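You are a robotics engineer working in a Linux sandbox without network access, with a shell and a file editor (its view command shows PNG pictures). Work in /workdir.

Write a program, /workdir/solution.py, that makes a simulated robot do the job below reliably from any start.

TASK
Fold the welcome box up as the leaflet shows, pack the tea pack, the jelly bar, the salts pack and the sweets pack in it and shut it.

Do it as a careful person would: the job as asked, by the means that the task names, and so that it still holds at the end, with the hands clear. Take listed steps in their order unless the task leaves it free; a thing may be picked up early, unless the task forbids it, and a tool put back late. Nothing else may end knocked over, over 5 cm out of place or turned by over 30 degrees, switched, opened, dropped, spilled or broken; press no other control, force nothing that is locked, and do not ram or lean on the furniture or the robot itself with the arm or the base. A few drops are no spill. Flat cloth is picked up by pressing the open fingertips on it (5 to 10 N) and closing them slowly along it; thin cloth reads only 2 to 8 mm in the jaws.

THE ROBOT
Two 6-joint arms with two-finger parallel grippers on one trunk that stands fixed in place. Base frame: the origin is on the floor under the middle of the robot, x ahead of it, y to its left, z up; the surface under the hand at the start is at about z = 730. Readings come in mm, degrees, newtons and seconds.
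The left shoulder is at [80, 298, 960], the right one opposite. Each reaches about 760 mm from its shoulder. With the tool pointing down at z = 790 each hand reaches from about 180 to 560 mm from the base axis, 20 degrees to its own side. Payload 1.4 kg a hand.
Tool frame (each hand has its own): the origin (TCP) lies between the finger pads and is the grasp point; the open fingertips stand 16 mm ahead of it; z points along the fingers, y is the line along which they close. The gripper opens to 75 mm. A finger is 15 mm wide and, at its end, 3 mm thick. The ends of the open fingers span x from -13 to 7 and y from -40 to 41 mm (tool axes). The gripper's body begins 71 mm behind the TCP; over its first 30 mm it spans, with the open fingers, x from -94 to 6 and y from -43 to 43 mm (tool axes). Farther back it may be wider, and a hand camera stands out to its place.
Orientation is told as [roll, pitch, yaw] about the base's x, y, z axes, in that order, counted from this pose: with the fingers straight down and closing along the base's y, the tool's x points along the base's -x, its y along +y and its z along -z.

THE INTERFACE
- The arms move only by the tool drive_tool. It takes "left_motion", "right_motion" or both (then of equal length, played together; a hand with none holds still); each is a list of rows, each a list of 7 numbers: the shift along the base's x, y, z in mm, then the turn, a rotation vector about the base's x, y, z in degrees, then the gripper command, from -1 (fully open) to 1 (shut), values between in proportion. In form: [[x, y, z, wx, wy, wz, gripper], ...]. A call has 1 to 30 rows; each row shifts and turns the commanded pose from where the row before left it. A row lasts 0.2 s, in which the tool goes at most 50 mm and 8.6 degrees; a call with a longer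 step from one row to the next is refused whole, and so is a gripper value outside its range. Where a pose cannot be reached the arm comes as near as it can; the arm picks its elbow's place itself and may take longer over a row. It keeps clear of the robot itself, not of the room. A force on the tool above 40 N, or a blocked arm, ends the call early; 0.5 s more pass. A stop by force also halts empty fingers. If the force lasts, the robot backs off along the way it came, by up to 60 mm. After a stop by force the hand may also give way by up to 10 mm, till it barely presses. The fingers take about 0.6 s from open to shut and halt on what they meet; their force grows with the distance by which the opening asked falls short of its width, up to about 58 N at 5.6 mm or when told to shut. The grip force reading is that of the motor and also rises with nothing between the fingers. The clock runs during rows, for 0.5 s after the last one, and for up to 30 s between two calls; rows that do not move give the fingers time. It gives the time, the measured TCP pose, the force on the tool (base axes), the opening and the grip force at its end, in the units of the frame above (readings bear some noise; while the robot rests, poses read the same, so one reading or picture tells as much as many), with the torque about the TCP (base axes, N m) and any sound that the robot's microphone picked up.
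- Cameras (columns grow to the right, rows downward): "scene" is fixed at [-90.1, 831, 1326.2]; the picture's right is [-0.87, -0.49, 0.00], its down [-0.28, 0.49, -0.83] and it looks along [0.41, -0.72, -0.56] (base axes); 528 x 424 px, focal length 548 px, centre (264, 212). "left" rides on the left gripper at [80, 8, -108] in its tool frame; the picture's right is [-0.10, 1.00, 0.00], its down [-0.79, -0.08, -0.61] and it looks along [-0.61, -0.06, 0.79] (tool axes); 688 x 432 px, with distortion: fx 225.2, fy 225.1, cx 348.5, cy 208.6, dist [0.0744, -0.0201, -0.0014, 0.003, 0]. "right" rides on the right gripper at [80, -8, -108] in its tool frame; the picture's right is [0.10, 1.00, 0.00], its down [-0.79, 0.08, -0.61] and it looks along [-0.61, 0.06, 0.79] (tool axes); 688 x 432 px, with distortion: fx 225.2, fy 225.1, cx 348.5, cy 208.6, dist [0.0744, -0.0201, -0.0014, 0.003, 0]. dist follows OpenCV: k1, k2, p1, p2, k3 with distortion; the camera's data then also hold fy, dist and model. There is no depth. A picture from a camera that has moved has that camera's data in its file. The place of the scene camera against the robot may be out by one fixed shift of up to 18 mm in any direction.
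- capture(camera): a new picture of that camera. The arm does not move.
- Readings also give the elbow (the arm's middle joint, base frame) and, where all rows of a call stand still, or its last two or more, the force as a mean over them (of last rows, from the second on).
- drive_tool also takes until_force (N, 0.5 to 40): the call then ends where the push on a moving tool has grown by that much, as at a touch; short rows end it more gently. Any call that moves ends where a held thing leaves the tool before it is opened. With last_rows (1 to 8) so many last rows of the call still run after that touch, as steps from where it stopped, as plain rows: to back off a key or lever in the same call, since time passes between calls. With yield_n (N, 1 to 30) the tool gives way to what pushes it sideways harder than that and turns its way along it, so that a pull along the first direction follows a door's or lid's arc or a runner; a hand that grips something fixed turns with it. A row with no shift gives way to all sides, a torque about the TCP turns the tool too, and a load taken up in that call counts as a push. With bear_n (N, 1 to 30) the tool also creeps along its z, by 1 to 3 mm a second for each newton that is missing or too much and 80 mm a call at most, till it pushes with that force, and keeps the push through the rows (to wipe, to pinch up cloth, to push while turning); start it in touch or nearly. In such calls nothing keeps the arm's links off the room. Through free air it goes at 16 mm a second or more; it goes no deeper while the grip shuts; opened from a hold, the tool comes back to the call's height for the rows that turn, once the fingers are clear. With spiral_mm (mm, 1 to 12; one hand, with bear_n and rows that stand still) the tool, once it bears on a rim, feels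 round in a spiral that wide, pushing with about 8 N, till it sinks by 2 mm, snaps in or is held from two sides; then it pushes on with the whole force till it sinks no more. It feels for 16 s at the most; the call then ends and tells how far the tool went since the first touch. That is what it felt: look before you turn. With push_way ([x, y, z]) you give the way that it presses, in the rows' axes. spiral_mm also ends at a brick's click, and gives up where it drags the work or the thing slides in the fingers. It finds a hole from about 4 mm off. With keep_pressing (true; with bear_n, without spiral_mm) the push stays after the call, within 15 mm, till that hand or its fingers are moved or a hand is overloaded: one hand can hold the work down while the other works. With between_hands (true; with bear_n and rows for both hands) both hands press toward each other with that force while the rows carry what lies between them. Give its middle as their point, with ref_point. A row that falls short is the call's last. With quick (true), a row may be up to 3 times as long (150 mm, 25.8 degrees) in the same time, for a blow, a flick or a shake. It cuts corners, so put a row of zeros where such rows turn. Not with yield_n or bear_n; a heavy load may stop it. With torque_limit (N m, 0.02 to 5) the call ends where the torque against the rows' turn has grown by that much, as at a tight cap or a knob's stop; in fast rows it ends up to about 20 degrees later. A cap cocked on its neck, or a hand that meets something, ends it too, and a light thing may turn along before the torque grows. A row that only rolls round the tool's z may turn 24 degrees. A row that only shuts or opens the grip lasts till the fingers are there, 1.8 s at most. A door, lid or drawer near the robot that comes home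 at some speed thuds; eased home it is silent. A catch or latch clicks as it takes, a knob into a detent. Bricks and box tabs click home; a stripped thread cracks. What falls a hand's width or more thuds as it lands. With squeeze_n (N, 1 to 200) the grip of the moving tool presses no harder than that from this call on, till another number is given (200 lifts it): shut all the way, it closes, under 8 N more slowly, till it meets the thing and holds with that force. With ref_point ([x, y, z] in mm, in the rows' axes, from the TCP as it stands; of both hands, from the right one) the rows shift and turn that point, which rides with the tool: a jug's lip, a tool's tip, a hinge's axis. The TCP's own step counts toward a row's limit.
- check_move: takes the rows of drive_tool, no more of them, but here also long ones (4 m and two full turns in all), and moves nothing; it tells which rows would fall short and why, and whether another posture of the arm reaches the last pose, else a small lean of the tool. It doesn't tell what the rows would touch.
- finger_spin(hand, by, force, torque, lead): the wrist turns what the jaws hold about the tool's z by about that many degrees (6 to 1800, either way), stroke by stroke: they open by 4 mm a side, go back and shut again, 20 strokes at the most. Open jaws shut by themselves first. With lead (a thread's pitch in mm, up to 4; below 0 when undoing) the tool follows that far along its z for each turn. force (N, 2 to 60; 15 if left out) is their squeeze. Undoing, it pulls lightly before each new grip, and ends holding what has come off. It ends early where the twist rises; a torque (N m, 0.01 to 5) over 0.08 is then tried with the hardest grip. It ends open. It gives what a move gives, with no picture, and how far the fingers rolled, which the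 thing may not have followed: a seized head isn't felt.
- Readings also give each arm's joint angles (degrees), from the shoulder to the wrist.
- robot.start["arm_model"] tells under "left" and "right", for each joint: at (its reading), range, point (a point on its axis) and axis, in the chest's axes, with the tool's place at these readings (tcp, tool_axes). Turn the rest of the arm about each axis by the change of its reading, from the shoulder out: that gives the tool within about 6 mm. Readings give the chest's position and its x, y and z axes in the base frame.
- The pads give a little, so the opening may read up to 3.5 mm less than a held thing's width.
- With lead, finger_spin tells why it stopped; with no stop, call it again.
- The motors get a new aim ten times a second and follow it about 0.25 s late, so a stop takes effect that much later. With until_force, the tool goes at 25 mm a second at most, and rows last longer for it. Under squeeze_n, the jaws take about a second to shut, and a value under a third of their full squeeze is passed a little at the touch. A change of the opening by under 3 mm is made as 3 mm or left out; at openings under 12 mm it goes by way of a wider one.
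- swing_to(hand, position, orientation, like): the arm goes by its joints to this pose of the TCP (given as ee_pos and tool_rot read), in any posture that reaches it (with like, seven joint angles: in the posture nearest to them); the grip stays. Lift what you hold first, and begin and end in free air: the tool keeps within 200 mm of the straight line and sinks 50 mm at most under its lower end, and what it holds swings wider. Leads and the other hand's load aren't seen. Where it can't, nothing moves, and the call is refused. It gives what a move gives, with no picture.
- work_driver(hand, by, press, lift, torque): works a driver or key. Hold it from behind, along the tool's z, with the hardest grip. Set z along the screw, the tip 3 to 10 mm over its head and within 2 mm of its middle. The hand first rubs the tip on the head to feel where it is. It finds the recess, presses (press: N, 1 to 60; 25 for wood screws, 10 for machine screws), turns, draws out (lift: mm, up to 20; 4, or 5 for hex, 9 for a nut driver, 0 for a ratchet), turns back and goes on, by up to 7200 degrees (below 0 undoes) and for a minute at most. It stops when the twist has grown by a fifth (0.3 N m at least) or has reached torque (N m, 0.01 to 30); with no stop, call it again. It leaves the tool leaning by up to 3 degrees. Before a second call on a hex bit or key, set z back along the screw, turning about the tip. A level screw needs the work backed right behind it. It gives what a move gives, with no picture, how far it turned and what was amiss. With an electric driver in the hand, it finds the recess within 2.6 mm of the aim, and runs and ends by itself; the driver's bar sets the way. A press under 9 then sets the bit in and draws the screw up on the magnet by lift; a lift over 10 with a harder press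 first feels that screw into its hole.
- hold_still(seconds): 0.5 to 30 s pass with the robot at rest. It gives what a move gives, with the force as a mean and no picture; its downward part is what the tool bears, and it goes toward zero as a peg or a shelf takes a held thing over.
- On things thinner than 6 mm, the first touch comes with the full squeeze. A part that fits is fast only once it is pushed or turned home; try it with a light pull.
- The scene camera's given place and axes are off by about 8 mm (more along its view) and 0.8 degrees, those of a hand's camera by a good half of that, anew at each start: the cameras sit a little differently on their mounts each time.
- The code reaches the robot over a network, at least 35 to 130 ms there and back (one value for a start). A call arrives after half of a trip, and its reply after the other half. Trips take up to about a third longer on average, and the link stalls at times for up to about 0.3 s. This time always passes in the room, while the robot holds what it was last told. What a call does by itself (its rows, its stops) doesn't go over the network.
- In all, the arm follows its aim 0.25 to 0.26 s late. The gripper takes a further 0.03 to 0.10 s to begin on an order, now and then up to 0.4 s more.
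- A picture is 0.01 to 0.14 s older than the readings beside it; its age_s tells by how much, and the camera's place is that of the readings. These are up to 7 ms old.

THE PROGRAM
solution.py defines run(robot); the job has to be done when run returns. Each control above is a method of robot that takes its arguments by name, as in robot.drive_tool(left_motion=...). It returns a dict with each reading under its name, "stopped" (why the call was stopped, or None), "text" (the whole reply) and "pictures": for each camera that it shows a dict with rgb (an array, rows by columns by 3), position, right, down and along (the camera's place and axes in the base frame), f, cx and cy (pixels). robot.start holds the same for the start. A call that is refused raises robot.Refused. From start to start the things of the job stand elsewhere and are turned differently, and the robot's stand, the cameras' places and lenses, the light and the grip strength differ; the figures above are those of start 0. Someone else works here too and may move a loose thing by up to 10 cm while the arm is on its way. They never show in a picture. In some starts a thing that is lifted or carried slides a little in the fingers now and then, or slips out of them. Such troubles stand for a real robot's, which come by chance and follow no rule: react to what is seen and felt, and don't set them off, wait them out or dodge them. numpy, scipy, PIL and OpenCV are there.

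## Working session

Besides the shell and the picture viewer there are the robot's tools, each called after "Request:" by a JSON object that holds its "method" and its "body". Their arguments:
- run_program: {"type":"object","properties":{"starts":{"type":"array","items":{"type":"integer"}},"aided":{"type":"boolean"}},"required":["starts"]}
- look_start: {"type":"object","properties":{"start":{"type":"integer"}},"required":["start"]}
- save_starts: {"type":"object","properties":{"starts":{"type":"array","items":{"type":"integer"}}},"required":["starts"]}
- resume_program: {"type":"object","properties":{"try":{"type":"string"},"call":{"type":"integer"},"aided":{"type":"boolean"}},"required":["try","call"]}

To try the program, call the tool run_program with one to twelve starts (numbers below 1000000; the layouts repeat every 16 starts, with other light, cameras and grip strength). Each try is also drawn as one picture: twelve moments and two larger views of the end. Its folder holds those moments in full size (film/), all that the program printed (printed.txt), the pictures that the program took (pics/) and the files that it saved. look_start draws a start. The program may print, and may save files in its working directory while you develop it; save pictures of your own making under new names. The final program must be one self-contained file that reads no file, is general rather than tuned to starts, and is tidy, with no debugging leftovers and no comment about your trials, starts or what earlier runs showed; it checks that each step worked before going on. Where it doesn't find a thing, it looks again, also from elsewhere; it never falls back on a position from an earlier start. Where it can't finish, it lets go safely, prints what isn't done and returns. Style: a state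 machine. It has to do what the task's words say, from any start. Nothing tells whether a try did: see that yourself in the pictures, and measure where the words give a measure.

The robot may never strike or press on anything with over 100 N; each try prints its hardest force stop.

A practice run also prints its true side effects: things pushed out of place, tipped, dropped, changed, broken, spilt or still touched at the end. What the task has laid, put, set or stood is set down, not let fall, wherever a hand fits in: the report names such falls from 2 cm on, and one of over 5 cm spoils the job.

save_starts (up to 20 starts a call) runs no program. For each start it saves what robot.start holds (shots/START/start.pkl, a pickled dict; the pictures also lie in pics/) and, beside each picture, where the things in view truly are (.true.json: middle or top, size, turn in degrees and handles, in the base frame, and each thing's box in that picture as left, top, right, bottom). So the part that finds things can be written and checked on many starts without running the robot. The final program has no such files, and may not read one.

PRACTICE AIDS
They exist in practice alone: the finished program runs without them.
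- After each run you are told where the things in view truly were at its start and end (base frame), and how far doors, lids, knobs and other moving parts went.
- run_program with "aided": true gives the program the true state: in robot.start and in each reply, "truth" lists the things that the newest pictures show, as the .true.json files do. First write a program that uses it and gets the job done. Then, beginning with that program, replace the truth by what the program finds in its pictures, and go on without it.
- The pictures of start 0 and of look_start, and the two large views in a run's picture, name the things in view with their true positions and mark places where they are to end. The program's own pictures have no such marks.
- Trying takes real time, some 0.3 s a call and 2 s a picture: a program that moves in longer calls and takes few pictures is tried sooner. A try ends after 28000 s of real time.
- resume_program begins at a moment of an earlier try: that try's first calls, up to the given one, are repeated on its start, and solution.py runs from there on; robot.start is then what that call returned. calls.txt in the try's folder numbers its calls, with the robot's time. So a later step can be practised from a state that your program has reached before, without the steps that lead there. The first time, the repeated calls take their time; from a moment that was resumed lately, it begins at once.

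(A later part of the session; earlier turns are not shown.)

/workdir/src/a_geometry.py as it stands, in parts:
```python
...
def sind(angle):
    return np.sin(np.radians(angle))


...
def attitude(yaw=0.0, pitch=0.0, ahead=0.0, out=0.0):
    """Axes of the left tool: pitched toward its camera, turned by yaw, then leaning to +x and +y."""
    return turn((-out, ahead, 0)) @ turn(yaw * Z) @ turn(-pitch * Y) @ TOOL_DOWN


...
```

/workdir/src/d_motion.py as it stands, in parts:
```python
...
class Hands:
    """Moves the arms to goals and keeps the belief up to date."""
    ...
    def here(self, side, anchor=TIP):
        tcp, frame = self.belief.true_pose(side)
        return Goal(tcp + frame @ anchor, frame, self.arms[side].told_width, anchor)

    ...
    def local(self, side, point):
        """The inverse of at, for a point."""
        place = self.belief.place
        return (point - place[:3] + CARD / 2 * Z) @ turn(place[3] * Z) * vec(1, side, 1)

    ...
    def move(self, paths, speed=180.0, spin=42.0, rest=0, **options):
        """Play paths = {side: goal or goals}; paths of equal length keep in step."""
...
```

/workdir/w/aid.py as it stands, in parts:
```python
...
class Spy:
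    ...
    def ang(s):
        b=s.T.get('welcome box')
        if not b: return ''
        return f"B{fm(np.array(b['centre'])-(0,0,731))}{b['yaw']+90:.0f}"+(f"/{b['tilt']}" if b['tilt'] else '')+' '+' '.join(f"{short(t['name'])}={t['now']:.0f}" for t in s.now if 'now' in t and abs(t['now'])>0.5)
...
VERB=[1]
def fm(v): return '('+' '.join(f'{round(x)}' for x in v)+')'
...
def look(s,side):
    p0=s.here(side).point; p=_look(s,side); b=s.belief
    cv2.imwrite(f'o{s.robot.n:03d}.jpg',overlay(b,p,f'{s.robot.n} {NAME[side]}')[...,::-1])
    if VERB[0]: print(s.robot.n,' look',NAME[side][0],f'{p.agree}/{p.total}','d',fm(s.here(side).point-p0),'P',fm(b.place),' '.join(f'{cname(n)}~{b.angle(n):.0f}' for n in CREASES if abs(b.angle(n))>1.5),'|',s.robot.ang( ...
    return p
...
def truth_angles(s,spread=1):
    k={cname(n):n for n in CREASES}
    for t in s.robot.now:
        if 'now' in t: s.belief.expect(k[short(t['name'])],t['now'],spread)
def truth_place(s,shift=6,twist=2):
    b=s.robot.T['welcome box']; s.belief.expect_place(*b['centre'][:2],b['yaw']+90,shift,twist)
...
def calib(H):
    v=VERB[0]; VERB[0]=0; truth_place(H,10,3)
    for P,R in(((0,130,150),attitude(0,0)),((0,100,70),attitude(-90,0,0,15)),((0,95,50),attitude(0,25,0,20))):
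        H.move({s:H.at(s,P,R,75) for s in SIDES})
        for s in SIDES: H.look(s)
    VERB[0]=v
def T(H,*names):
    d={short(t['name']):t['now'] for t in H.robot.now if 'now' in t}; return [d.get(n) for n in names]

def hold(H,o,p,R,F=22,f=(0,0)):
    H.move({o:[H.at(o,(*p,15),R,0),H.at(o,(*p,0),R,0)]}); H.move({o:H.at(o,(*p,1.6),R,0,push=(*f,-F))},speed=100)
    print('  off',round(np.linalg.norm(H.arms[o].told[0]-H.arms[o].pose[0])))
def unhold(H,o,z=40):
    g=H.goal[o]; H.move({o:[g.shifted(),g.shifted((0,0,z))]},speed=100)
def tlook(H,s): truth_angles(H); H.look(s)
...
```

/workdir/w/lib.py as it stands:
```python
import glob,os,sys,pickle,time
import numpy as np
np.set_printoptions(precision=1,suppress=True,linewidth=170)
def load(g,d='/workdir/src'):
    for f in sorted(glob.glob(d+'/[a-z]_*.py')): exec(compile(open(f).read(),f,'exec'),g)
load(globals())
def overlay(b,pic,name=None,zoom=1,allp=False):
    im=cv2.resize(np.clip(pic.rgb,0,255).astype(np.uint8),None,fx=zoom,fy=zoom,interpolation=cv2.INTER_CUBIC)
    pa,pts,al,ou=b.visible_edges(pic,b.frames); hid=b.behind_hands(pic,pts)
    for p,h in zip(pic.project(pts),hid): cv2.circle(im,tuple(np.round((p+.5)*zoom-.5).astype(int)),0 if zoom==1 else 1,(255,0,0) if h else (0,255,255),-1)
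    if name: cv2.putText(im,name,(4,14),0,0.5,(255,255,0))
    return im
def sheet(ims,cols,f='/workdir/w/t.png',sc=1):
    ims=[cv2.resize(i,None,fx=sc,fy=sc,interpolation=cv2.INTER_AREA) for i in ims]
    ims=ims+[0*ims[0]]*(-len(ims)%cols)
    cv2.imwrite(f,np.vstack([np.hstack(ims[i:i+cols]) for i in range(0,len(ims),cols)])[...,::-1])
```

Request:
{"method": "run_program", "body": {"starts": [13,29,45], "aided": true}}

```text
start 13: the program ran to its end; ended at 82 s after 70 calls; force stops 0; side effects: none; picture: runs/020_start13/film.png
truly, at the start (base frame, mm): welcome box middle [361.0, -5.0, 731.0], turned -91.0 degrees; tea pack middle [442.0, 287.0, 738.0], turned -10.0 degrees; welcome box inside top [365.0, -6.0, 732.0], turned -91.0 degrees; jelly bar middle [342.0, 247.0, 738.0], turned -78.0 degrees; salts pack middle [350.0, -344.0, 738.0], turned 119.0 degrees; sweets pack middle [513.0, -325.0, 738.0], turned 50.0 degrees; welcome box right wall top middle [358.0, -158.0, 731.0], turned to 0.0 degrees (shut 90.0, open 0.0); welcome box right outer wall middle [359.0, -127.0, 731.0], turned to -0.0 degrees (shut 90.0, open 0.0); welcome box right inner wall middle [358.0, -189.0, 731.0], turned to 0.0 degrees (shut 90.0, open 0.0); welcome box right back ear middle [442.0, -122.0, 731.0], turned to 0.0 degrees (shut 90.0, open 0.0); welcome box right front ear middle [276.0, -120.0, 731.0], turned to -0.0 degrees (shut 90.0, open 0.0); welcome box left front ear middle [280.0, 111.0, 731.0], turned to -0.0 degrees (shut 90.0, open 0.0); welcome box left outer wall middle [363.0, 116.0, 731.0], turned to -0.0 degrees (shut 90.0, open 0.0); welcome box left wall top middle [363.0, 147.0, 731.0], turned to 0.0 degrees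 (shut 90.0, open 0.0); welcome box left inner wall middle [364.0, 178.0, 731.0], turned to 0.0 degrees (shut 90.0, open 0.0); welcome box back wall middle [445.0, -7.0, 731.0], turned to -0.0 degrees (shut 90.0, open 0.0)
truly, at the end (base frame, mm): welcome box middle [361.0, -5.0, 731.0], turned -91.0 degrees; tea pack middle [442.0, 287.0, 738.0], turned -10.0 degrees; welcome box inside top [365.0, -5.0, 732.0], turned -91.0 degrees; jelly bar middle [342.0, 247.0, 738.0], turned -78.0 degrees; salts pack middle [350.0, -344.0, 738.0], turned 119.0 degrees; welcome box back wall middle [446.0, -6.0, 731.0], turned to 0.0 degrees (shut 90.0, open 0.0); welcome box front wall middle [277.0, -5.0, 731.0], turned to 1.0 degrees (shut 90.0, open 0.0); welcome box left front ear middle [279.0, 111.0, 731.0], turned to 0.0 degrees (shut 90.0, open 0.0); welcome box right outer wall middle [360.0, -127.0, 731.0], turned to 0.0 degrees (shut 90.0, open 0.0); welcome box right back ear middle [443.0, -122.0, 731.0], turned to 0.0 degrees (shut 90.0, open 0.0); welcome box left outer wall middle [362.0, 117.0, 731.0], turned to 0.1 degrees (shut 90.0, open 0.0); welcome box right wall top middle [360.0, -158.0, 731.0], turned to -0.0 degrees (shut 90.0, open 0.0); welcome box left wall top middle [363.0, 147.0, 731.0], turned to -0.0 degrees (shut 90.0, open 0.0); welcome box lid middle [529.0, -7.0, 731.0], turned to -0.1 degrees (shut 90.0, open 0.0); welcome box right front ear middle [277.0, -120.0, 731.0], turned to 0.0 degrees (shut 90.0, open 0.0); welcome box left back ear middle [445.0, 109.0, 731.0], turned to 0.0 degrees (shut 90.0, open 0.0)
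truly, parts that move: welcome box right wall top turns from 90 (shut) to 0 (open) degrees: 0 at the start, 0 to 0 on the way, -0 at the end; welcome box right outer wall turns from 90 (shut) to 0 (open) degrees: -0 at the start, -0 to -0 on the way, 0 at the end; welcome box right inner wall turns from 90 (shut) to 0 (open) degrees: 0 at the start, 0 to 0 on the way, -0 at the end; welcome box right back ear turns from 90 (shut) to 0 (open) degrees: 0 at the start, 0 to 6.8 on the way, 0 at the end; welcome box right front ear turns from 90 (shut) to 0 (open) degrees: -0 at the start, -0 to -0 on the way, 0 at the end; welcome box left front ear turns from 90 (shut) to 0 (open) degrees: -0 at the start, -0 to -0 on the way, 0 at the end; welcome box left outer wall turns from 90 (shut) to 0 (open) degrees: -0 at the start, -0 to 0.1 on the way, 0.1 at the end; welcome box left wall top turns from 90 (shut) to 0 (open) degrees: 0 at the start, 0 to 0 on the way, -0 at the end

start 29: the program ran to its end; ended at 70 s after 56 calls; force stops 0; side effects: none; picture: runs/020_start29/film.png
truly, at the start (base frame, mm): welcome box middle [361.0, -5.0, 731.0], turned -91.0 degrees; tea pack middle [442.0, 287.0, 738.0], turned -10.0 degrees; welcome box inside top [365.0, -6.0, 732.0], turned -91.0 degrees; jelly bar middle [342.0, 247.0, 738.0], turned -78.0 degrees; salts pack middle [350.0, -344.0, 738.0], turned 119.0 degrees; sweets pack middle [513.0, -325.0, 738.0], turned 50.0 degrees; welcome box left inner wall middle [364.0, 178.0, 731.0], turned to 0.0 degrees (shut 90.0, open 0.0); welcome box left wall top middle [363.0, 147.0, 731.0], turned to 0.0 degrees (shut 90.0, open 0.0); welcome box left outer wall middle [363.0, 116.0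, 731.0], turned to -0.0 degrees (shut 90.0, open 0.0); welcome box left front ear middle [280.0, 111.0, 731.0], turned to -0.0 degrees (shut 90.0, open 0.0); welcome box left back ear middle [446.0, 109.0, 731.0], turned to 0.0 degrees (shut 90.0, open 0.0); welcome box left lid wing middle [532.0, 98.0, 731.0], turned to 0.0 degrees (shut 90.0, open 0.0); welcome box front wall middle [277.0, -4.0, 731.0], turned to 0.0 degrees (shut 90.0, open 0.0); welcome box back wall middle [445.0, -7.0, 731.0], turned to -0.0 degrees (shut 90.0, open 0.0); welcome box right front ear middle [276.0, -120.0, 731.0], turned to -0.0 degrees (shut 90.0, open 0.0); welcome box right wall top middle [358.0, -158.0, 731.0], turned to 0.0 degrees (shut 90.0, open 0.0)
truly, at the end (base frame, mm): welcome box middle [362.0, -6.0, 731.0], turned -91.0 degrees; tea pack middle [442.0, 287.0, 738.0], turned -10.0 degrees; welcome box inside top [366.0, -6.0, 732.0], turned -91.0 degrees; salts pack middle [350.0, -344.0, 738.0], turned 119.0 degrees; sweets pack middle [513.0, -325.0, 738.0], turned 50.0 degrees; welcome box back wall middle [446.0, -7.0, 731.0], turned to 0.0 degrees (shut 90.0, open 0.0); welcome box left front ear middle [281.0, 111.0, 731.0], turned to 0.0 degrees (shut 90.0, open 0.0); welcome box front wall middle [277.0, -4.0, 731.0], turned to -0.0 degrees (shut 90.0, open 0.0); welcome box right outer wall middle [359.0, -128.0, 731.0], turned to 0.1 degrees (shut 90.0, open 0.0); welcome box right back ear middle [442.0, -123.0, 731.0], turned to 0.1 degrees (shut 90.0, open 0.0); welcome box left outer wall middle [364.0, 116.0, 731.0], turned to 0.1 degrees (shut 90.0, open 0.0); welcome box right wall top middle [359.0, -158.0, 731.0], turned to -0.0 degrees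 (shut 90.0, open 0.0); welcome box left wall top middle [364.0, 147.0, 731.0], turned to -0.0 degrees (shut 90.0, open 0.0); welcome box lid middle [529.0, -9.0, 731.0], turned to -0.0 degrees (shut 90.0, open 0.0); welcome box left back ear middle [447.0, 108.0, 731.0], turned to 0.1 degrees (shut 90.0, open 0.0); welcome box right front ear middle [277.0, -120.0, 731.0], turned to 0.0 degrees (shut 90.0, open 0.0)
truly, parts that move: welcome box left inner wall turns from 90 (shut) to 0 (open) degrees: 0 at the start, 0 to 0 on the way, -0 at the end; welcome box left wall top turns from 90 (shut) to 0 (open) degrees: 0 at the start, 0 to 0 on the way, -0 at the end; welcome box left outer wall turns from 90 (shut) to 0 (open) degrees: -0 at the start, -0 to 0.1 on the way, 0.1 at the end; welcome box left front ear turns from 90 (shut) to 0 (open) degrees: -0 at the start, -0 to -0 on the way, 0 at the end; welcome box left back ear turns from 90 (shut) to 0 (open) degrees: 0 at the start, 0 to 0.1 on the way, 0.1 at the end; welcome box left lid wing turns from 90 (shut) to 0 (open) degrees: 0 at the start, 0 to 0 on the way, 0 at the end; welcome box front wall turns from 90 (shut) to 0 (open) degrees: 0 at the start, 0 to 0.3 on the way, -0 at the end; welcome box back wall turns from 90 (shut) to 0 (open) degrees: -0 at the start, -0 to -0 on the way, 0 at the end

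start 45: the program ran to its end; ended at 89 s after 82 calls; force stops 0; side effects: none; picture: runs/020_start45/film.png
truly, at the start (base frame, mm): welcome box middle [361.0, -5.0, 731.0], turned -91.0 degrees; tea pack middle [442.0, 287.0, 738.0], turned -10.0 degrees; welcome box inside top [365.0, -6.0, 732.0], turned -91.0 degrees; jelly bar middle [342.0, 247.0, 738.0], turned -78.0 degrees; salts pack middle [350.0, -344.0, 738.0], turned 119.0 degrees; sweets pack middle [513.0, -325.0, 738.0], turned 50.0 degrees; welcome box right inner wall middle [358.0, -189.0, 731.0], turned to 0.0 degrees (shut 90.0, open 0.0); welcome box right wall top middle [358.0, -158.0, 731.0], turned to 0.0 degrees (shut 90.0, open 0.0); welcome box left front ear middle [280.0, 111.0, 731.0], turned to -0.0 degrees (shut 90.0, open 0.0); welcome box left outer wall middle [363.0, 116.0, 731.0], turned to -0.0 degrees (shut 90.0, open 0.0); welcome box right outer wall middle [359.0, -127.0, 731.0], turned to -0.0 degrees (shut 90.0, open 0.0); welcome box left wall top middle [363.0, 147.0, 731.0], turned to 0.0 degrees (shut 90.0, open 0.0); welcome box left inner wall middle [364.0, 178.0, 731.0], turned to 0.0 degrees (shut 90.0, open 0.0); welcome box right front ear middle [276.0, -120.0, 731.0], turned to -0.0 degrees (shut 90.0, open 0.0); welcome box right back ear middle [442.0, -122.0, 731.0], turned to 0.0 degrees (shut 90.0, open 0.0); welcome box front wall middle [277.0, -4.0, 731.0], turned to 0.0 degrees (shut 90.0, open 0.0)
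truly, at the end (base frame, mm): welcome box middle [361.0, -5.0, 731.0], turned -91.0 degrees; tea pack middle [442.0, 287.0, 738.0], turned -10.0 degrees; welcome box inside top [365.0, -5.0, 732.0], turned -91.0 degrees; jelly bar middle [342.0, 247.0, 738.0], turned -78.0 degrees; salts pack middle [350.0, -344.0, 738.0], turned 119.0 degrees; welcome box left front ear middle [280.0, 111.0, 731.0], turned to -0.0 degrees (shut 90.0, open 0.0); welcome box front wall middle [277.0, -4.0, 731.0], turned to 0.1 degrees (shut 90.0, open 0.0); welcome box back wall middle [446.0, -7.0, 731.0], turned to 0.0 degrees (shut 90.0, open 0.0); welcome box right outer wall middle [359.0, -127.0, 731.0], turned to 0.0 degrees (shut 90.0, open 0.0); welcome box right back ear middle [442.0, -122.0, 731.0], turned to 0.0 degrees (shut 90.0, open 0.0); welcome box left outer wall middle [363.0, 117.0, 731.0], turned to 0.0 degrees (shut 90.0, open 0.0); welcome box left wall top middle [363.0, 147.0, 731.0], turned to -0.0 degrees (shut 90.0, open 0.0); welcome box right wall top middle [359.0, -158.0, 731.0], turned to -0.0 degrees (shut 90.0, open 0.0); welcome box lid middle [529.0, -8.0, 731.0], turned to -0.0 degrees (shut 90.0, open 0.0); welcome box right front ear middle [276.0, -120.0, 731.0], turned to 0.0 degrees (shut 90.0, open 0.0); welcome box left back ear middle [446.0, 109.0, 731.0], turned to 0.8 degrees (shut 90.0, open 0.0)
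truly, parts that move: welcome box right inner wall turns from 90 (shut) to 0 (open) degrees: 0 at the start, 0 to 0 on the way, -0 at the end; welcome box right wall top turns from 90 (shut) to 0 (open) degrees: 0 at the start, 0 to 0 on the way, -0 at the end; welcome box left front ear turns from 90 (shut) to 0 (open) degrees: -0 at the start, -0 to -0 on the way, -0 at the end; welcome box left outer wall turns from 90 (shut) to 0 (open) degrees: -0 at the start, -0 to -0 on the way, 0 at the end; welcome box right outer wall turns from 90 (shut) to 0 (open) degrees: -0 at the start, -0 to -0 on the way, 0 at the end; welcome box left wall top turns from 90 (shut) to 0 (open) degrees: 0 at the start, 0 to 0 on the way, -0 at the end; welcome box left inner wall turns from 90 (shut) to 0 (open) degrees: 0 at the start, 0 to 0 on the way, -0 at the end; welcome box right front ear turns from 90 (shut) to 0 (open) degrees: -0 at the start, -0 to -0 on the way, 0 at the end
```

```bash
cd /workdir; for s in 13 29 45; do cut -c1-260 runs/020_start$s/out.txt | grep -v "  off"; echo; done
```

```text
 !!   row 1 (row 1: the arm would meet the other arm; short by 6.0 mm and 0.0 degrees) off [89, 31]
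21 r(76 88 48) e(0 0 0) F(1 -1 1) w70.1 B(361 -5 0)-1 
 !!   row 1 (row 1: the arm would meet the other arm; short by 4.0 mm and 0.0 degrees) off [89, 13]
24 r(68 92 65) e(0 0 0) F(0 0 0) w70.1 B(361 -5 0)-1 
RBE C4 D6 e(-1 -2 2) F(-1 -6 6) 0.0 | 1 z0.7 C3.2 a0.9 h0.8 | 2 z6.8 C3.1 a6.8 h5.9 | 53 z45.8 C0.6 a0.0 h0.0 | 49 z62.8 C0.5 a0.0 h0.0 -> [0.0] B(361 -5 0)-1 
RLW C5.5 D6 e(-3 -6 1) F(-3 -6 5) 0.0 | 6 z1.8 C4.1 a0.2 h0.2 | 7 z6.3 C3.6 a5.0 h4.2 | 7 z12.2 C5.5 a12.7 h10.6 | 42 z26.4 C0.6 a-0.2 h-0.2 -> [-0.2] B(361 -5 0)-1 
 !!   row 2 (row 2: the arm would meet the other arm; short by 10.0 mm and 1.0 degrees) off [40, 86]
46 l(56 85 26) e(0 0 0) F(-1 0 0) w70.1 B(361 -5 0)-1 
 !!   row 3 (row 3: the arm would meet the other arm; short by 7.0 mm and 1.0 degrees) off [26, 86]
49 l(66 81 50) e(0 0 0) F(0 0 0) w70.1 B(361 -5 0)-1 
 !!   row 3 (row 3: the arm would meet the other arm; short by 5.0 mm and 0.0 degrees) off [13, 86]
52 l(71 80 59) e(0 0 0) F(-1 -1 0) w70.1 B(361 -5 0)-1 
 !!   row 2 (row 2: the arm would meet the other arm; short by 9.0 mm and 0.0 degrees) off [16, 86]
55 l(68 77 69) e(0 0 0) F(-1 0 1) w70.1 B(361 -5 0)-1 
LBE C6 D6 e(-3 -3 0) F(0 7 5) 0.1 | 55 z25.9 C-0.0 a0.0 h0.0 | 59 z50.0 C0.1 a0.0 h0.0 | 61 z58.8 C-0.6 a0.0 h0.0 | 63 z69.0 C-0.2 a0.0 h0.0 -> [0.0] B(361 -5 0)-1 
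 !!   row 1 (row 1: the arm would meet the other arm; short by 4.0 mm and 0.0 degrees) off [17, 86]
67 l(-36 55 69) e(0 0 0) F(-1 -1 0) w70.1 B(361 -5 0)-1 FW=1
FW C7 D6 e(5 5 1) F(-8 3 7) 0.0 | 6 z2.9 C5.1 a2.0 h2.0 | 44 z27.4 C1.7 a1.0 h1.0 | 43 z29.9 C1.2 a1.0 h1.0 | 76 z68.1 C0.6 a1.0 h1.0 -> [1.0] B(361 -5 0)-1 F

RBE C4 D10 e(0 -4 1) F(-2 -7 11) 0.0 | 14 z7.0 C1.4 a0.0 h0.0 | 23 z17.1 C-0.6 a0.0 h0.0 | 24 z21.7 C-0.3 a0.0 h0.0 | 27 z28.8 C-0.3 a0.0 h0.0 -> [0.0] B(361 -5 0)-1 
RLW C5.5 D10 e(-2 -5 1) F(-1 -7 11) -0.0 | 22 z5.9 C0.6 a-0.0 h0.0 | 34 z15.9 C-0.8 a-0.0 h0.0 | 36 z22.0 C-0.2 a-0.0 h0.0 | 40 z27.3 C0.4 a-0.0 h0.0 -> [-0.0] B(361 -5 0)-1 
LBE C6 D10 e(-4 -5 0) F(0 8 8) 0.1 | 22 z8.0 C0.0 a0.0 h0.0 | 32 z21.0 C-0.1 a0.0 h0.0 | 36 z27.5 C0.6 a0.0 h0.0 | 39 z33.0 C0.6 a0.0 h0.0 -> [0.0] B(361 -5 0)-1 
FW C7 D10 e(-4 6 1) F(-11 3 16) 0.3 | 43 z25.4 C0.1 a-0.0 h0.0 | 45 z32.7 C0.7 a-0.0 h0.0 | 46 z39.1 C0.2 a-0.0 h0.0 | 49 z45.1 C-0.5 a-0.0 h0.0 -> [-0.0] B(362 -6 0)-1 

 !!   row 2 (row 2: the arm would meet the other arm; short by 3.0 mm and 0.0 degrees) off [89, 28]
19 r(76 105 3) e(0 0 0) F(1 0 0) w70.1 B(361 -5 0)-1 
 !!   row 3 (row 3: the arm would meet the other arm; short by 7.0 mm and 1.0 degrees) off [89, 28]
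22 r(76 105 12) e(0 0 0) F(0 0 0) w70.1 B(361 -5 0)-1 
 !!   row 3 (row 3: the arm would meet the other arm; short by 10.0 mm and 2.0 degrees) off [89, 24]
25 r(77 98 15) e(0 0 0) F(-1 0 1) w70.1 B(361 -5 0)-1 
 !!   row 2 (row 2: the arm would meet the other arm; short by 9.0 mm and 1.0 degrees) off [89, 30]
28 r(76 98 17) e(0 0 0) F(1 1 0) w70.1 B(361 -5 0)-1 
RBE C4 D6 e(-3 -2 -1) F(0 -4 6) 0.0 | 35 z3.8 C0.2 a0.0 h0.0 | 36 z12.8 C0.2 a0.0 h0.0 | 43 z15.9 C-0.2 a0.0 h0.0 | 43 z18.1 C-0.7 a0.0 h0.0 -> [0.0] B(361 -5 0)-1 
RLW C5.5 D6 e(-5 -7 -1) F(-1 -7 5) 0.0 | 6 z2.4 C3.5 a0.8 h0.7 | 6 z7.7 C4.4 a7.1 h5.9 | 8 z15.5 C4.2 a15.8 h13.1 | 42 z28.7 C-0.4 a-0.0 h0.0 -> [-0.0] B(361 -5 0)-1 
 !!   row 12 (row 12: the arm would meet the other arm; short by 8.0 mm and 2.0 degrees) off [41, 82]
49 l(75 107 2) e(0 0 0) F(0 -1 0) w70.1 B(361 -5 0)-1 
 !!   row 3 (row 3: the arm would meet the other arm; short by 9.0 mm and 2.0 degrees) off [43, 82]
52 l(75 107 6) e(0 0 0) F(1 0 1) w70.1 B(361 -5 0)-1 LBE=1
 !!   row 3 (row 3: the arm would meet the other arm; short by 9.0 mm and 2.0 degrees) off [28, 82]
55 l(78 88 13) e(0 0 0) F(0 -1 0) w70.1 B(361 -5 0)-1 LBE=1
 !!   row 1 (row 1: the arm would meet the other arm; short by 7.0 mm and 1.0 degrees) off [33, 82]
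58 l(77 89 13) e(0 0 0) F(0 1 1) w70.1 B(361 -5 0)-1 LBE=1
 !!   row 1 (row 1: the arm would meet the other arm; short by 6.0 mm and 1.0 degrees) off [39, 82]
61 l(76 89 12) e(0 0 0) F(0 0 0) w70.1 B(361 -5 0)-1 LBE=1
LBE C6 D6 e(-3 -34 2) F(0 -1 0) 0.0 | 34 z3.6 C-0.3 a0.8 h0.7 | 53 z10.4 C-0.6 a0.8 h0.7 | 52 z10.1 C1.2 a0.8 h0.7 | 51 z9.4 C0.0 a0.8 h0.7 -> [0.8] B(361 -5 0)-1 L
 !!   row 2 (row 2: the arm would meet the other arm; short by 9.0 mm and 2.0 degrees) off [57, 82]
70 l(-76 60 3) e(0 0 0) F(-1 0 1) w70.1 B(361 -5 0)-1 
 !!   row 6 (row 6: the arm would meet the other arm; short by 10.0 mm and 2.0 degrees) off [40, 83]
73 l(-41 56 51) e(0 0 0) F(0 0 0) w70.1 B(361 -5 0)-1 
 !!   row 2 (row 2: the arm would meet the other arm; short by 8.0 mm and 1.0 degrees) off [20, 83]
76 l(-41 63 68) e(0 0 0) F(0 0 0) w70.1 B(361 -5 0)-1 
 !!   row 2 (row 2: the arm would meet the other arm; short by 8.0 mm and 0.0 degrees) off [22, 83]
79 l(-39 65 78) e(0 0 0) F(-1 0 0) w70.1 B(361 -5 0)-1 
FW C7 D6 e(6 6 -1) F(-7 1 6) 0.0 | 37 z3.6 C1.4 a0.1 h0.1 | 72 z51.7 C0.0 a0.1 h0.1 | 72 z68.3 C0.3 a0.1 h0.1 | 74 z78.5 C1.1 a0.1 h0.1 -> [0.1] B(361 -5 0)-1 
```

```bash
cd /workdir; cat > solution.py <<'EOF'
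import sys; sys.path.insert(0,'/workdir/w')
from aid import *
def flick(H,s,k,name,p,d,att,fg,C,L,zs):
    p=vec(*p,0); d=vec(*d,0); R=att(0,25); A=lambda q,f=(0,0,0): H.at(s,q,R,70,fg,push=f)
    pos=lambda: H.local(s,H.here(s,H.goal[s].anchor).point)-p
    if k==1: R=att(-8,-3)
    H.move({s:A(p-d*10+25*Z)}); H.look(s); o=f'{name} C{C}'
    def lean(): H.move({s:[A(p-d*8),A(p-d*8,-2*Z),A(p,-2*Z),A(p,(C+.5)*d-2*Z)]},speed=60)
    if k==0:
        for i in range(2):
            lean(); H.move({s:A(p+(9+4*i)*Z,C*d)},speed=60); o+=f' pump{T(H,name)}'
            H.move({s:[A(p+8*Z),A(p+8*Z-d*8)]},speed=80); o+=f'{T(H,name)}'
    lean(); z0=pos()[2]
    if k==1:
        for y,pt in((-8,12),(-8,25),(3,25)):
            R=att(y,pt); H.move({s:A(p,(C+.5)*d-1.5*Z)},speed=60); o+=f' roll{T(H,name)} z{pos()[2]-z0:.1f}'
    for z in zs:
        H.move({s:[A(p+z*Z+d*z*z/2/L,C*d)]},speed=60); a=T(H,name)[0]
        o+=f' | {pos()@d:.0f} z{pos()[2]-z0:.1f} C{-H.arms[s].force@H.at(s,d,R,0,push=d).push:.1f} a{a} h{L*sind(a or 0):.1f}'
        if pos()@d>30: break
    H.move({s:A(p-d*12+35*Z)},speed=150); truth_angles(H); H.look(s); print(o,'->',T(H,name),H.robot.ang()[:15])
@main
def run(robot,st):
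    H=Hands(robot); k=(st-13)//16
    calib(H); VERB[0]=0
    def holder(o,p,RH):
        H.move({o:H.at(o,(*p,50),RH,0),-o:H.at(-o,(50,190,80),attitude(0,10),60)}); truth_place(H,3,1); H.look(o); hold(H,o,p,RH,22)
    holder(LEFT,(45,50),attitude(0,20,0,15)); s=RIGHT
    side=lambda y,pt: attitude(y,pt,0,6)
    flick(H,s,k,'RBE',(78,140.5),(0,-1),side,1,4,50,(8,16,24))
    flick(H,s,k,'RLW',(178,132.8),(0,-1),side,1,4.5,48,(8,16,24))
    unhold(H,LEFT); holder(RIGHT,(35,70),attitude(-90,25,5,10)); s=LEFT
    H.move({s:H.at(s,(0,170,90),attitude(-45,10),60)})
    flick(H,s,k,'FW',(-112.7,60),(1,0),lambda y,pt: attitude(-90+y,pt,-6,0),-1,6,57,(8,16,24))
    unhold(H,RIGHT)
EOF
```

```text
(no output)
```

Request:
{"method": "run_program", "body": {"starts": [13,29], "aided": true}}

```text
start 13: the program ran to its end; ended at 76 s after 60 calls; force stops 0; side effects: none; picture: runs/021_start13/film.png
truly, at the start (base frame, mm): welcome box middle [361.0, -5.0, 731.0], turned -91.0 degrees; tea pack middle [442.0, 287.0, 738.0], turned -10.0 degrees; welcome box inside top [365.0, -6.0, 732.0], turned -91.0 degrees; jelly bar middle [342.0, 247.0, 738.0], turned -78.0 degrees; salts pack middle [350.0, -344.0, 738.0], turned 119.0 degrees; sweets pack middle [513.0, -325.0, 738.0], turned 50.0 degrees; welcome box right wall top middle [358.0, -158.0, 731.0], turned to 0.0 degrees (shut 90.0, open 0.0); welcome box right outer wall middle [359.0, -127.0, 731.0], turned to -0.0 degrees (shut 90.0, open 0.0); welcome box right inner wall middle [358.0, -189.0, 731.0], turned to 0.0 degrees (shut 90.0, open 0.0); welcome box right back ear middle [442.0, -122.0, 731.0], turned to 0.0 degrees (shut 90.0, open 0.0); welcome box right front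 ear middle [276.0, -120.0, 731.0], turned to -0.0 degrees (shut 90.0, open 0.0); welcome box left front ear middle [280.0, 111.0, 731.0], turned to -0.0 degrees (shut 90.0, open 0.0); welcome box left outer wall middle [363.0, 116.0, 731.0], turned to -0.0 degrees (shut 90.0, open 0.0); welcome box left wall top middle [363.0, 147.0, 731.0], turned to 0.0 degrees (shut 90.0, open 0.0); welcome box left inner wall middle [364.0, 178.0, 731.0], turned to 0.0 degrees (shut 90.0, open 0.0); welcome box back wall middle [445.0, -7.0, 731.0], turned to -0.0 degrees (shut 90.0, open 0.0)
truly, at the end (base frame, mm): welcome box middle [367.0, -4.0, 731.0], turned -93.0 degrees; tea pack middle [442.0, 287.0, 738.0], turned -10.0 degrees; welcome box inside top [371.0, -4.0, 732.0], turned -93.0 degrees; jelly bar middle [343.0, 248.0, 738.0], turned -78.0 degrees; salts pack middle [350.0, -344.0, 738.0], turned 119.0 degrees; sweets pack middle [513.0, -325.0, 738.0], turned 50.0 degrees; welcome box front wall middle [283.0, 1.0, 731.0], turned to 0.0 degrees (shut 90.0, open 0.0); welcome box right outer wall middle [360.0, -126.0, 731.0], turned to 0.0 degrees (shut 90.0, open 0.0); welcome box right back ear middle [443.0, -124.0, 734.0], turned to 5.9 degrees (shut 90.0, open 0.0); welcome box left front ear middle [291.0, 116.0, 731.0], turned to 0.0 degrees (shut 90.0, open 0.0); welcome box right wall top middle [358.0, -156.0, 731.0], turned to -0.0 degrees (shut 90.0, open 0.0); welcome box back wall middle [452.0, -9.0, 731.0], turned to 0.0 degrees (shut 90.0, open 0.0); welcome box right inner wall middle [356.0, -187.0, 731.0], turned to -0.0 degrees (shut 90.0, open 0.0); welcome box left outer wall middle [374.0, 118.0, 731.0], turned to 0.2 degrees (shut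 90.0, open 0.0); welcome box right front ear middle [277.0, -114.0, 731.0], turned to 0.3 degrees (shut 90.0, open 0.0); welcome box right lid wing middle [530.0, -120.0, 732.0], turned to 2.0 degrees (shut 90.0, open 0.0)
truly, parts that move: welcome box right wall top turns from 90 (shut) to 0 (open) degrees: 0 at the start, 0 to 0 on the way, -0 at the end; welcome box right outer wall turns from 90 (shut) to 0 (open) degrees: -0 at the start, -0 to 0.1 on the way, 0 at the end; welcome box right inner wall turns from 90 (shut) to 0 (open) degrees: 0 at the start, 0 to 0 on the way, -0 at the end; welcome box right back ear turns from 90 (shut) to 0 (open) degrees: 0 at the start, 0 to 24.6 on the way, 5.9 at the end; welcome box right front ear turns from 90 (shut) to 0 (open) degrees: -0 at the start, -0 to 0.3 on the way, 0.3 at the end; welcome box left front ear turns from 90 (shut) to 0 (open) degrees: -0 at the start, -0 to -0 on the way, 0 at the end; welcome box left outer wall turns from 90 (shut) to 0 (open) degrees: -0 at the start, -0 to 0.3 on the way, 0.2 at the end; welcome box left wall top turns from 90 (shut) to 0 (open) degrees: 0 at the start, 0 to 0.1 on the way, 0.1 at the end

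start 29: the program ran to its end; ended at 58 s after 51 calls; force stops 0; side effects: none; picture: runs/021_start29/film.png
truly, at the start (base frame, mm): welcome box middle [361.0, -5.0, 731.0], turned -91.0 degrees; tea pack middle [442.0, 287.0, 738.0], turned -10.0 degrees; welcome box inside top [365.0, -6.0, 732.0], turned -91.0 degrees; jelly bar middle [342.0, 247.0, 738.0], turned -78.0 degrees; salts pack middle [350.0, -344.0, 738.0], turned 119.0 degrees; sweets pack middle [513.0, -325.0, 738.0], turned 50.0 degrees; welcome box left inner wall middle [364.0, 178.0, 731.0], turned to 0.0 degrees (shut 90.0, open 0.0); welcome box left wall top middle [363.0, 147.0, 731.0], turned to 0.0 degrees (shut 90.0, open 0.0); welcome box left outer wall middle [363.0, 116.0, 731.0], turned to -0.0 degrees (shut 90.0, open 0.0); welcome box left front ear middle [280.0, 111.0, 731.0], turned to -0.0 degrees (shut 90.0, open 0.0); welcome box left back ear middle [446.0, 109.0, 731.0], turned to 0.0 degrees (shut 90.0, open 0.0); welcome box left lid wing middle [532.0, 98.0, 731.0], turned to 0.0 degrees (shut 90.0, open 0.0); welcome box front wall middle [277.0, -4.0, 731.0], turned to 0.0 degrees (shut 90.0, open 0.0); welcome box back wall middle [445.0, -7.0, 731.0], turned to -0.0 degrees (shut 90.0, open 0.0); welcome box right front ear middle [276.0, -120.0, 731.0], turned to -0.0 degrees (shut 90.0, open 0.0); welcome box right wall top middle [358.0, -158.0, 731.0], turned to 0.0 degrees (shut 90.0, open 0.0)
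truly, at the end (base frame, mm): welcome box middle [375.0, -1.0, 731.0], turned -98.0 degrees; tea pack middle [442.0, 287.0, 738.0], turned -10.0 degrees; welcome box inside top [379.0, -1.0, 732.0], turned -98.0 degrees; salts pack middle [350.0, -344.0, 738.0], turned 119.0 degrees; sweets pack middle [513.0, -325.0, 738.0], turned 50.0 degrees; welcome box front wall middle [292.0, 11.0, 731.0], turned to -0.0 degrees (shut 90.0, open 0.0); welcome box right outer wall middle [358.0, -121.0, 731.0], turned to 0.0 degrees (shut 90.0, open 0.0); welcome box right back ear middle [441.0, -126.0, 735.0], turned to 9.7 degrees (shut 90.0, open 0.0); welcome box left front ear middle [309.0, 125.0, 731.0], turned to 0.0 degrees (shut 90.0, open 0.0); welcome box right wall top middle [354.0, -152.0, 731.0], turned to -0.0 degrees (shut 90.0, open 0.0); welcome box back wall middle [459.0, -12.0, 731.0], turned to 0.0 degrees (shut 90.0, open 0.0); welcome box right inner wall middle [350.0, -182.0, 731.0], turned to -0.0 degrees (shut 90.0, open 0.0); welcome box right front ear middle [277.0, -103.0, 731.0], turned to 0.0 degrees (shut 90.0, open 0.0); welcome box left outer wall middle [392.0, 120.0, 731.0], turned to 0.2 degrees (shut 90.0, open 0.0); welcome box right lid wing middle [528.0, -129.0, 731.0], turned to 0.0 degrees (shut 90.0, open 0.0); welcome box left wall top middle [396.0, 151.0, 731.0], turned to 0.1 degrees (shut 90.0, open 0.0)
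truly, parts that move: welcome box left inner wall turns from 90 (shut) to 0 (open) degrees: 0 at the start, 0 to 0 on the way, -0 at the end; welcome box left wall top turns from 90 (shut) to 0 (open) degrees: 0 at the start, 0 to 0.1 on the way, 0.1 at the end; welcome box left outer wall turns from 90 (shut) to 0 (open) degrees: -0 at the start, -0 to 0.3 on the way, 0.2 at the end; welcome box left front ear turns from 90 (shut) to 0 (open) degrees: -0 at the start, -0 to -0 on the way, 0 at the end; welcome box left back ear turns from 90 (shut) to 0 (open) degrees: 0 at the start, 0 to 0 on the way, 0 at the end; welcome box left lid wing turns from 90 (shut) to 0 (open) degrees: 0 at the start, 0 to 0.1 on the way, 0.1 at the end; welcome box front wall turns from 90 (shut) to 0 (open) degrees: 0 at the start, 0 to 0.1 on the way, -0 at the end; welcome box back wall turns from 90 (shut) to 0 (open) degrees: -0 at the start, -0 to 0.8 on the way, 0 at the end
```

```bash
cd /workdir; for s in 13 29; do cut -c1-260 runs/021_start$s/out.txt | grep -v "  off"; echo; done
```

```text
RBE C4 pump[6.7][0.2] pump[11.2][0.0] | 4 z4.1 C3.3 a4.5 h3.9 | 5 z13.9 C4.1 a15.4 h13.3 | 8 z21.7 C3.4 a24.6 h20.8 -> [5.9] B(361 -5 0)-1 R
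RLW C4.5 pump[3.2][0.9] pump[6.4][0.4] | 7 z2.8 C2.5 a2.6 h2.2 | 9 z11.9 C4.3 a11.9 h9.9 | 28 z21.2 C-0.5 a1.9 h1.6 -> [1.9] B(362 -6 0)0 RL
FW C6 pump[-0.0][-0.0] pump[-0.0][-0.0] | 44 z8.8 C-1.0 a-0.0 h0.0 -> [-0.0] B(368 -4 0)-3 R

RBE C4 roll[3.2] z-0.2 roll[6.0] z-1.2 roll[5.9] z-1.4 | 5 z3.4 C3.0 a10.2 h8.9 | 7 z11.3 C4.0 a20.4 h17.4 | 11 z19.5 C2.6 a30.1 h25.1 -> [9.7] B(361 -5 0)-1 R
RLW C4.5 roll[-0.0] z7.4 roll[-0.1] z-3.9 roll[-0.0] z-4.0 | 10 z-2.3 C4.1 a1.7 h1.4 | 10 z4.5 C3.2 a6.9 h5.8 | 29 z13.2 C-0.2 a-0.1 h-0.1 -> [-0.1] B(362 -6 0)0 RB
FW C6 roll[-0.0] z-0.8 roll[0.1] z-1.0 roll[-0.0] z-0.8 | 42 z17.0 C-1.4 a-0.0 h0.0 -> [-0.0] B(375 -1 0)-8 R
```

```bash
cd /workdir; cat > w/steps.py <<'EOF'
from aid import *
def pry(H,s,name,p,front,C,L,zs,lam2=14,w=60):
    p=vec(*p,0); d=X if front else -Y; fg=-1 if front else 1
    def att(y,pt,lam): return attitude(-90-y,pt,-lam,0) if front else attitude(y,pt,0,lam)
    R=att(-8,-3,5); A=lambda q,f=(0,0,0): H.at(s,q,R,w,fg,push=f)
    pos=lambda: H.local(s,H.here(s,H.goal[s].anchor).point)-p
    H.move({s:A(p-d*10+25*Z)}); tlook(H,s); o=f'{name} C{C}'
    H.move({s:[A(p-d*10+Z),A(p-d*10+Z,-2*Z),A(p-2*d+Z,-2*Z),A(p-2*d+Z,(C+.5)*d-2*Z)]},speed=60); z0=pos()[2]; o+=f' e{fm(pos())} F{fm(H.arms[s].force)}'
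    gs=[]
    for y,pt,lam in((-8,12,5),(-8,25,5)): R=att(y,pt,lam); gs.append(A(p,(C+.5)*d-1.5*Z))
    H.move({s:gs},speed=80); o+=f' roll{T(H,name)}'
    R=att(3,25,lam2); H.move({s:A(p,(C+.5)*d-1.5*Z)},speed=80); o+=f'{T(H,name)} z{pos()[2]-z0:.1f}'
    for z in zs:
        H.move({s:[A(p+z*Z+d*z*z/2/L,C*d)]},speed=60); a=T(H,name)[0]
        o+=f' | {pos()@d:.0f} z{pos()[2]-z0:.1f} C{-H.arms[s].force@H.at(s,d,R,0,push=d).push:.1f} a{T(H,*([name] if name[1:]!="IW" else [name[0]+x for x in("OW","WT","IW")]))}'
    H.move({s:A(p-d*12+35*Z)},speed=150); tlook(H,s); print(o,'->',H.robot.ang())
def holder(H,o,p,RH,F=22,f=(0,0)):
    H.move({o:H.at(o,(*p,70),RH,0)}); tlook(H,o); hold(H,o,p,RH,F,f)
EOF
cat > solution.py <<'EOF'
import sys; sys.path.insert(0,'/workdir/w')
from steps import *
@main
def run(robot,st):
    H=Hands(robot); k=(st-13)//16
    calib(H); VERB[0]=0; s=RIGHT; o=LEFT; C=(4,3)[k]
    H.move({s:H.at(s,(50,190,80),attitude(0,10),60)}); holder(H,o,(45,40),attitude(0,20,0,15))
    pry(H,s,'RIW',(0,209),0,C,70,(10,20,30))
    pry(H,s,'RLW',(167,132.8),0,C,48,(8,16,24))
    unhold(H,o); H.move({o:H.at(o,(-40,170,90),attitude(-45,10),60)}); s,o=o,s
    holder(H,o,(35,45),attitude(-90,25,8,10),22,(-1.5,0))
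    pry(H,s,'FW',(-112.7,50),1,C+1,57,(8,16,24))
    unhold(H,o)
EOF
```

```text
(no output)
```

Request:
{"method": "run_program", "body": {"starts": [13,29], "aided": true}}

```text
start 13: the program ran to its end; ended at 60 s after 51 calls; force stops 0; side effects: none; picture: runs/022_start13/film.png
truly, at the start (base frame, mm): welcome box middle [361.0, -5.0, 731.0], turned -91.0 degrees; tea pack middle [442.0, 287.0, 738.0], turned -10.0 degrees; welcome box inside top [365.0, -6.0, 732.0], turned -91.0 degrees; jelly bar middle [342.0, 247.0, 738.0], turned -78.0 degrees; salts pack middle [350.0, -344.0, 738.0], turned 119.0 degrees; sweets pack middle [513.0, -325.0, 738.0], turned 50.0 degrees; welcome box right wall top middle [358.0, -158.0, 731.0], turned to 0.0 degrees (shut 90.0, open 0.0); welcome box right outer wall middle [359.0, -127.0, 731.0], turned to -0.0 degrees (shut 90.0, open 0.0); welcome box right inner wall middle [358.0, -189.0, 731.0], turned to 0.0 degrees (shut 90.0, open 0.0); welcome box right back ear middle [442.0, -122.0, 731.0], turned to 0.0 degrees (shut 90.0, open 0.0); welcome box right front ear middle [276.0, -120.0, 731.0], turned to -0.0 degrees (shut 90.0, open 0.0); welcome box left front ear middle [280.0, 111.0, 731.0], turned to -0.0 degrees (shut 90.0, open 0.0); welcome box left outer wall middle [363.0, 116.0, 731.0], turned to -0.0 degrees (shut 90.0, open 0.0); welcome box left wall top middle [363.0, 147.0, 731.0], turned to 0.0 degrees (shut 90.0, open 0.0); welcome box left inner wall middle [364.0, 178.0, 731.0], turned to 0.0 degrees (shut 90.0, open 0.0); welcome box back wall middle [445.0, -7.0, 731.0], turned to -0.0 degrees (shut 90.0, open 0.0)
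truly, at the end (base frame, mm): welcome box middle [363.0, -4.0, 731.0], turned -91.0 degrees; tea pack middle [442.0, 287.0, 738.0], turned -10.0 degrees; welcome box inside top [367.0, -4.0, 732.0], turned -91.0 degrees; jelly bar middle [342.0, 247.0, 738.0], turned -78.0 degrees; salts pack middle [350.0, -344.0, 738.0], turned 119.0 degrees; sweets pack middle [513.0, -325.0, 738.0], turned 50.0 degrees; welcome box front wall middle [279.0, -2.0, 733.0], turned to 4.5 degrees (shut 90.0, open 0.0); welcome box left front ear middle [283.0, 113.0, 733.0], turned to 0.0 degrees (shut 90.0, open 0.0); welcome box back wall middle [448.0, -7.0, 731.0], turned to -0.0 degrees (shut 90.0, open 0.0); welcome box right outer wall middle [360.0, -126.0, 731.0], turned to 0.1 degrees (shut 90.0, open 0.0); welcome box right back ear middle [443.0, -122.0, 731.0], turned to 0.0 degrees (shut 90.0, open 0.0); welcome box right wall top middle [359.0, -157.0, 731.0], turned to -0.0 degrees (shut 90.0, open 0.0); welcome box left outer wall middle [366.0, 118.0, 731.0], turned to 0.4 degrees (shut 90.0, open 0.0); welcome box right front ear middle [277.0, -118.0, 733.0], turned to 0.0 degrees (shut 90.0, open 0.0); welcome box right inner wall middle [358.0, -187.0, 731.0], turned to -0.0 degrees (shut 90.0, open 0.0); welcome box lid middle [531.0, -9.0, 731.0], turned to 0.0 degrees (shut 90.0, open 0.0)
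truly, parts that move: welcome box right wall top turns from 90 (shut) to 0 (open) degrees: 0 at the start, 0 to 13.4 on the way, -0 at the end; welcome box right outer wall turns from 90 (shut) to 0 (open) degrees: -0 at the start, -0 to 5.2 on the way, 0.1 at the end; welcome box right inner wall turns from 90 (shut) to 0 (open) degrees: 0 at the start, 0 to 13.1 on the way, -0 at the end; welcome box right back ear turns from 90 (shut) to 0 (open) degrees: 0 at the start, 0 to 0 on the way, 0 at the end; welcome box right front ear turns from 90 (shut) to 0 (open) degrees: -0 at the start, -0 to -0 on the way, 0 at the end; welcome box left front ear turns from 90 (shut) to 0 (open) degrees: -0 at the start, -0 to -0 on the way, 0 at the end; welcome box left outer wall turns from 90 (shut) to 0 (open) degrees: -0 at the start, -0 to 0.4 on the way, 0.4 at the end; welcome box left wall top turns from 90 (shut) to 0 (open) degrees: 0 at the start, 0 to 0 on the way, 0 at the end

start 29: the program ran to its end; ended at 59 s after 51 calls; force stops 0; side effects: none; picture: runs/022_start29/film.png
truly, at the start (base frame, mm): welcome box middle [361.0, -5.0, 731.0], turned -91.0 degrees; tea pack middle [442.0, 287.0, 738.0], turned -10.0 degrees; welcome box inside top [365.0, -6.0, 732.0], turned -91.0 degrees; jelly bar middle [342.0, 247.0, 738.0], turned -78.0 degrees; salts pack middle [350.0, -344.0, 738.0], turned 119.0 degrees; sweets pack middle [513.0, -325.0, 738.0], turned 50.0 degrees; welcome box left inner wall middle [364.0, 178.0, 731.0], turned to 0.0 degrees (shut 90.0, open 0.0); welcome box left wall top middle [363.0, 147.0, 731.0], turned to 0.0 degrees (shut 90.0, open 0.0); welcome box left outer wall middle [363.0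, 116.0, 731.0], turned to -0.0 degrees (shut 90.0, open 0.0); welcome box left front ear middle [280.0, 111.0, 731.0], turned to -0.0 degrees (shut 90.0, open 0.0); welcome box left back ear middle [446.0, 109.0, 731.0], turned to 0.0 degrees (shut 90.0, open 0.0); welcome box left lid wing middle [532.0, 98.0, 731.0], turned to 0.0 degrees (shut 90.0, open 0.0); welcome box front wall middle [277.0, -4.0, 731.0], turned to 0.0 degrees (shut 90.0, open 0.0); welcome box back wall middle [445.0, -7.0, 731.0], turned to -0.0 degrees (shut 90.0, open 0.0); welcome box right front ear middle [276.0, -120.0, 731.0], turned to -0.0 degrees (shut 90.0, open 0.0); welcome box right wall top middle [358.0, -158.0, 731.0], turned to 0.0 degrees (shut 90.0, open 0.0)
truly, at the end (base frame, mm): welcome box middle [361.0, -5.0, 731.0], turned -91.0 degrees; tea pack middle [442.0, 287.0, 738.0], turned -10.0 degrees; welcome box inside top [365.0, -5.0, 732.0], turned -91.0 degrees; salts pack middle [350.0, -344.0, 738.0], turned 119.0 degrees; sweets pack middle [513.0, -325.0, 738.0], turned 50.0 degrees; welcome box front wall middle [277.0, -4.0, 732.0], turned to 1.3 degrees (shut 90.0, open 0.0); welcome box left front ear middle [280.0, 112.0, 732.0], turned to 0.0 degrees (shut 90.0, open 0.0); welcome box back wall middle [446.0, -7.0, 731.0], turned to 0.0 degrees (shut 90.0, open 0.0); welcome box right outer wall middle [359.0, -127.0, 731.0], turned to 0.3 degrees (shut 90.0, open 0.0); welcome box right back ear middle [442.0, -122.0, 731.0], turned to 0.0 degrees (shut 90.0, open 0.0); welcome box right wall top middle [358.0, -158.0, 731.0], turned to -0.0 degrees (shut 90.0, open 0.0); welcome box left outer wall middle [363.0, 117.0, 731.0], turned to 0.0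 degrees (shut 90.0, open 0.0); welcome box right front ear middle [276.0, -119.0, 732.0], turned to 0.0 degrees (shut 90.0, open 0.0); welcome box right inner wall middle [358.0, -188.0, 731.0], turned to -0.0 degrees (shut 90.0, open 0.0); welcome box left wall top middle [364.0, 148.0, 731.0], turned to -0.0 degrees (shut 90.0, open 0.0); welcome box lid middle [529.0, -8.0, 731.0], turned to -0.0 degrees (shut 90.0, open 0.0)
truly, parts that move: welcome box left inner wall turns from 90 (shut) to 0 (open) degrees: 0 at the start, 0 to 0 on the way, -0 at the end; welcome box left wall top turns from 90 (shut) to 0 (open) degrees: 0 at the start, 0 to 0 on the way, -0 at the end; welcome box left outer wall turns from 90 (shut) to 0 (open) degrees: -0 at the start, -0 to -0 on the way, 0 at the end; welcome box left front ear turns from 90 (shut) to 0 (open) degrees: -0 at the start, -0 to -0 on the way, 0 at the end; welcome box left back ear turns from 90 (shut) to 0 (open) degrees: 0 at the start, 0 to 0 on the way, 0 at the end; welcome box left lid wing turns from 90 (shut) to 0 (open) degrees: 0 at the start, 0 to 0 on the way, 0 at the end; welcome box front wall turns from 90 (shut) to 0 (open) degrees: 0 at the start, 0 to 1.3 on the way, 1.3 at the end; welcome box back wall turns from 90 (shut) to 0 (open) degrees: -0 at the start, -0 to 0.2 on the way, 0 at the end
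```

```bash
cd /workdir; for s in 13 29; do cut -c1-300 runs/022_start$s/out.txt | grep -v "  off"; echo; done
```

```text
RIW C4 e(2 -1 2) F(-1 -4 1) roll[0.7][0.7] z-1.6 | 5 z7.1 C3.4 a[3.1, 3.9, 3.7] | 7 z17.8 C2.8 a[5.2, 7.3, 6.9] | 12 z29.0 C2.4 a[5.2, 13.4, 13.1] -> B(361 -5 0)-1 
RLW C4 e(-3 2 11) F(0 -4 6) roll[0.0][-0.2] z-2.8 | 9 z-3.1 C2.9 a[-0.1] | 22 z4.4 C-0.2 a[-0.1] | 30 z16.2 C-0.5 a[-0.1] -> B(361 -5 0)0 
FW C5 e(1 -1 2) F(-6 1 3) roll[1.6][1.2] z0.0 | 4 z5.8 C4.1 a[6.3] | 7 z12.6 C2.8 a[13.5] | 10 z21.0 C3.8 a[22.4] -> B(363 -4 0)-1 FW=4

RIW C3 e(1 -2 2) F(-2 -3 1) roll[0.7][0.7] z-1.5 | 5 z9.1 C2.3 a[4.4, 3.3, 3.0] | 7 z19.7 C1.8 a[7.1, 6.1, 5.7] | 11 z28.9 C1.3 a[8.8, 9.4, 8.9] -> B(361 -5 0)-1 
RLW C3 e(-1 7 11) F(-1 -4 5) roll[0.0][-0.3] z-3.8 | 7 z-3.1 C1.9 a[-0.2] | 15 z1.3 C0.1 a[-0.1] | 24 z13.3 C-0.6 a[-0.1] -> B(361 -5 0)-1 
FW C4 e(1 1 1) F(-3 0 3) roll[-0.0][0.2] z0.6 | 16 z11.4 C-0.2 a[1.3] | 25 z21.3 C-0.0 a[1.3] | 28 z30.2 C1.0 a[1.3] -> B(361 -5 0)-1 FW=1
```

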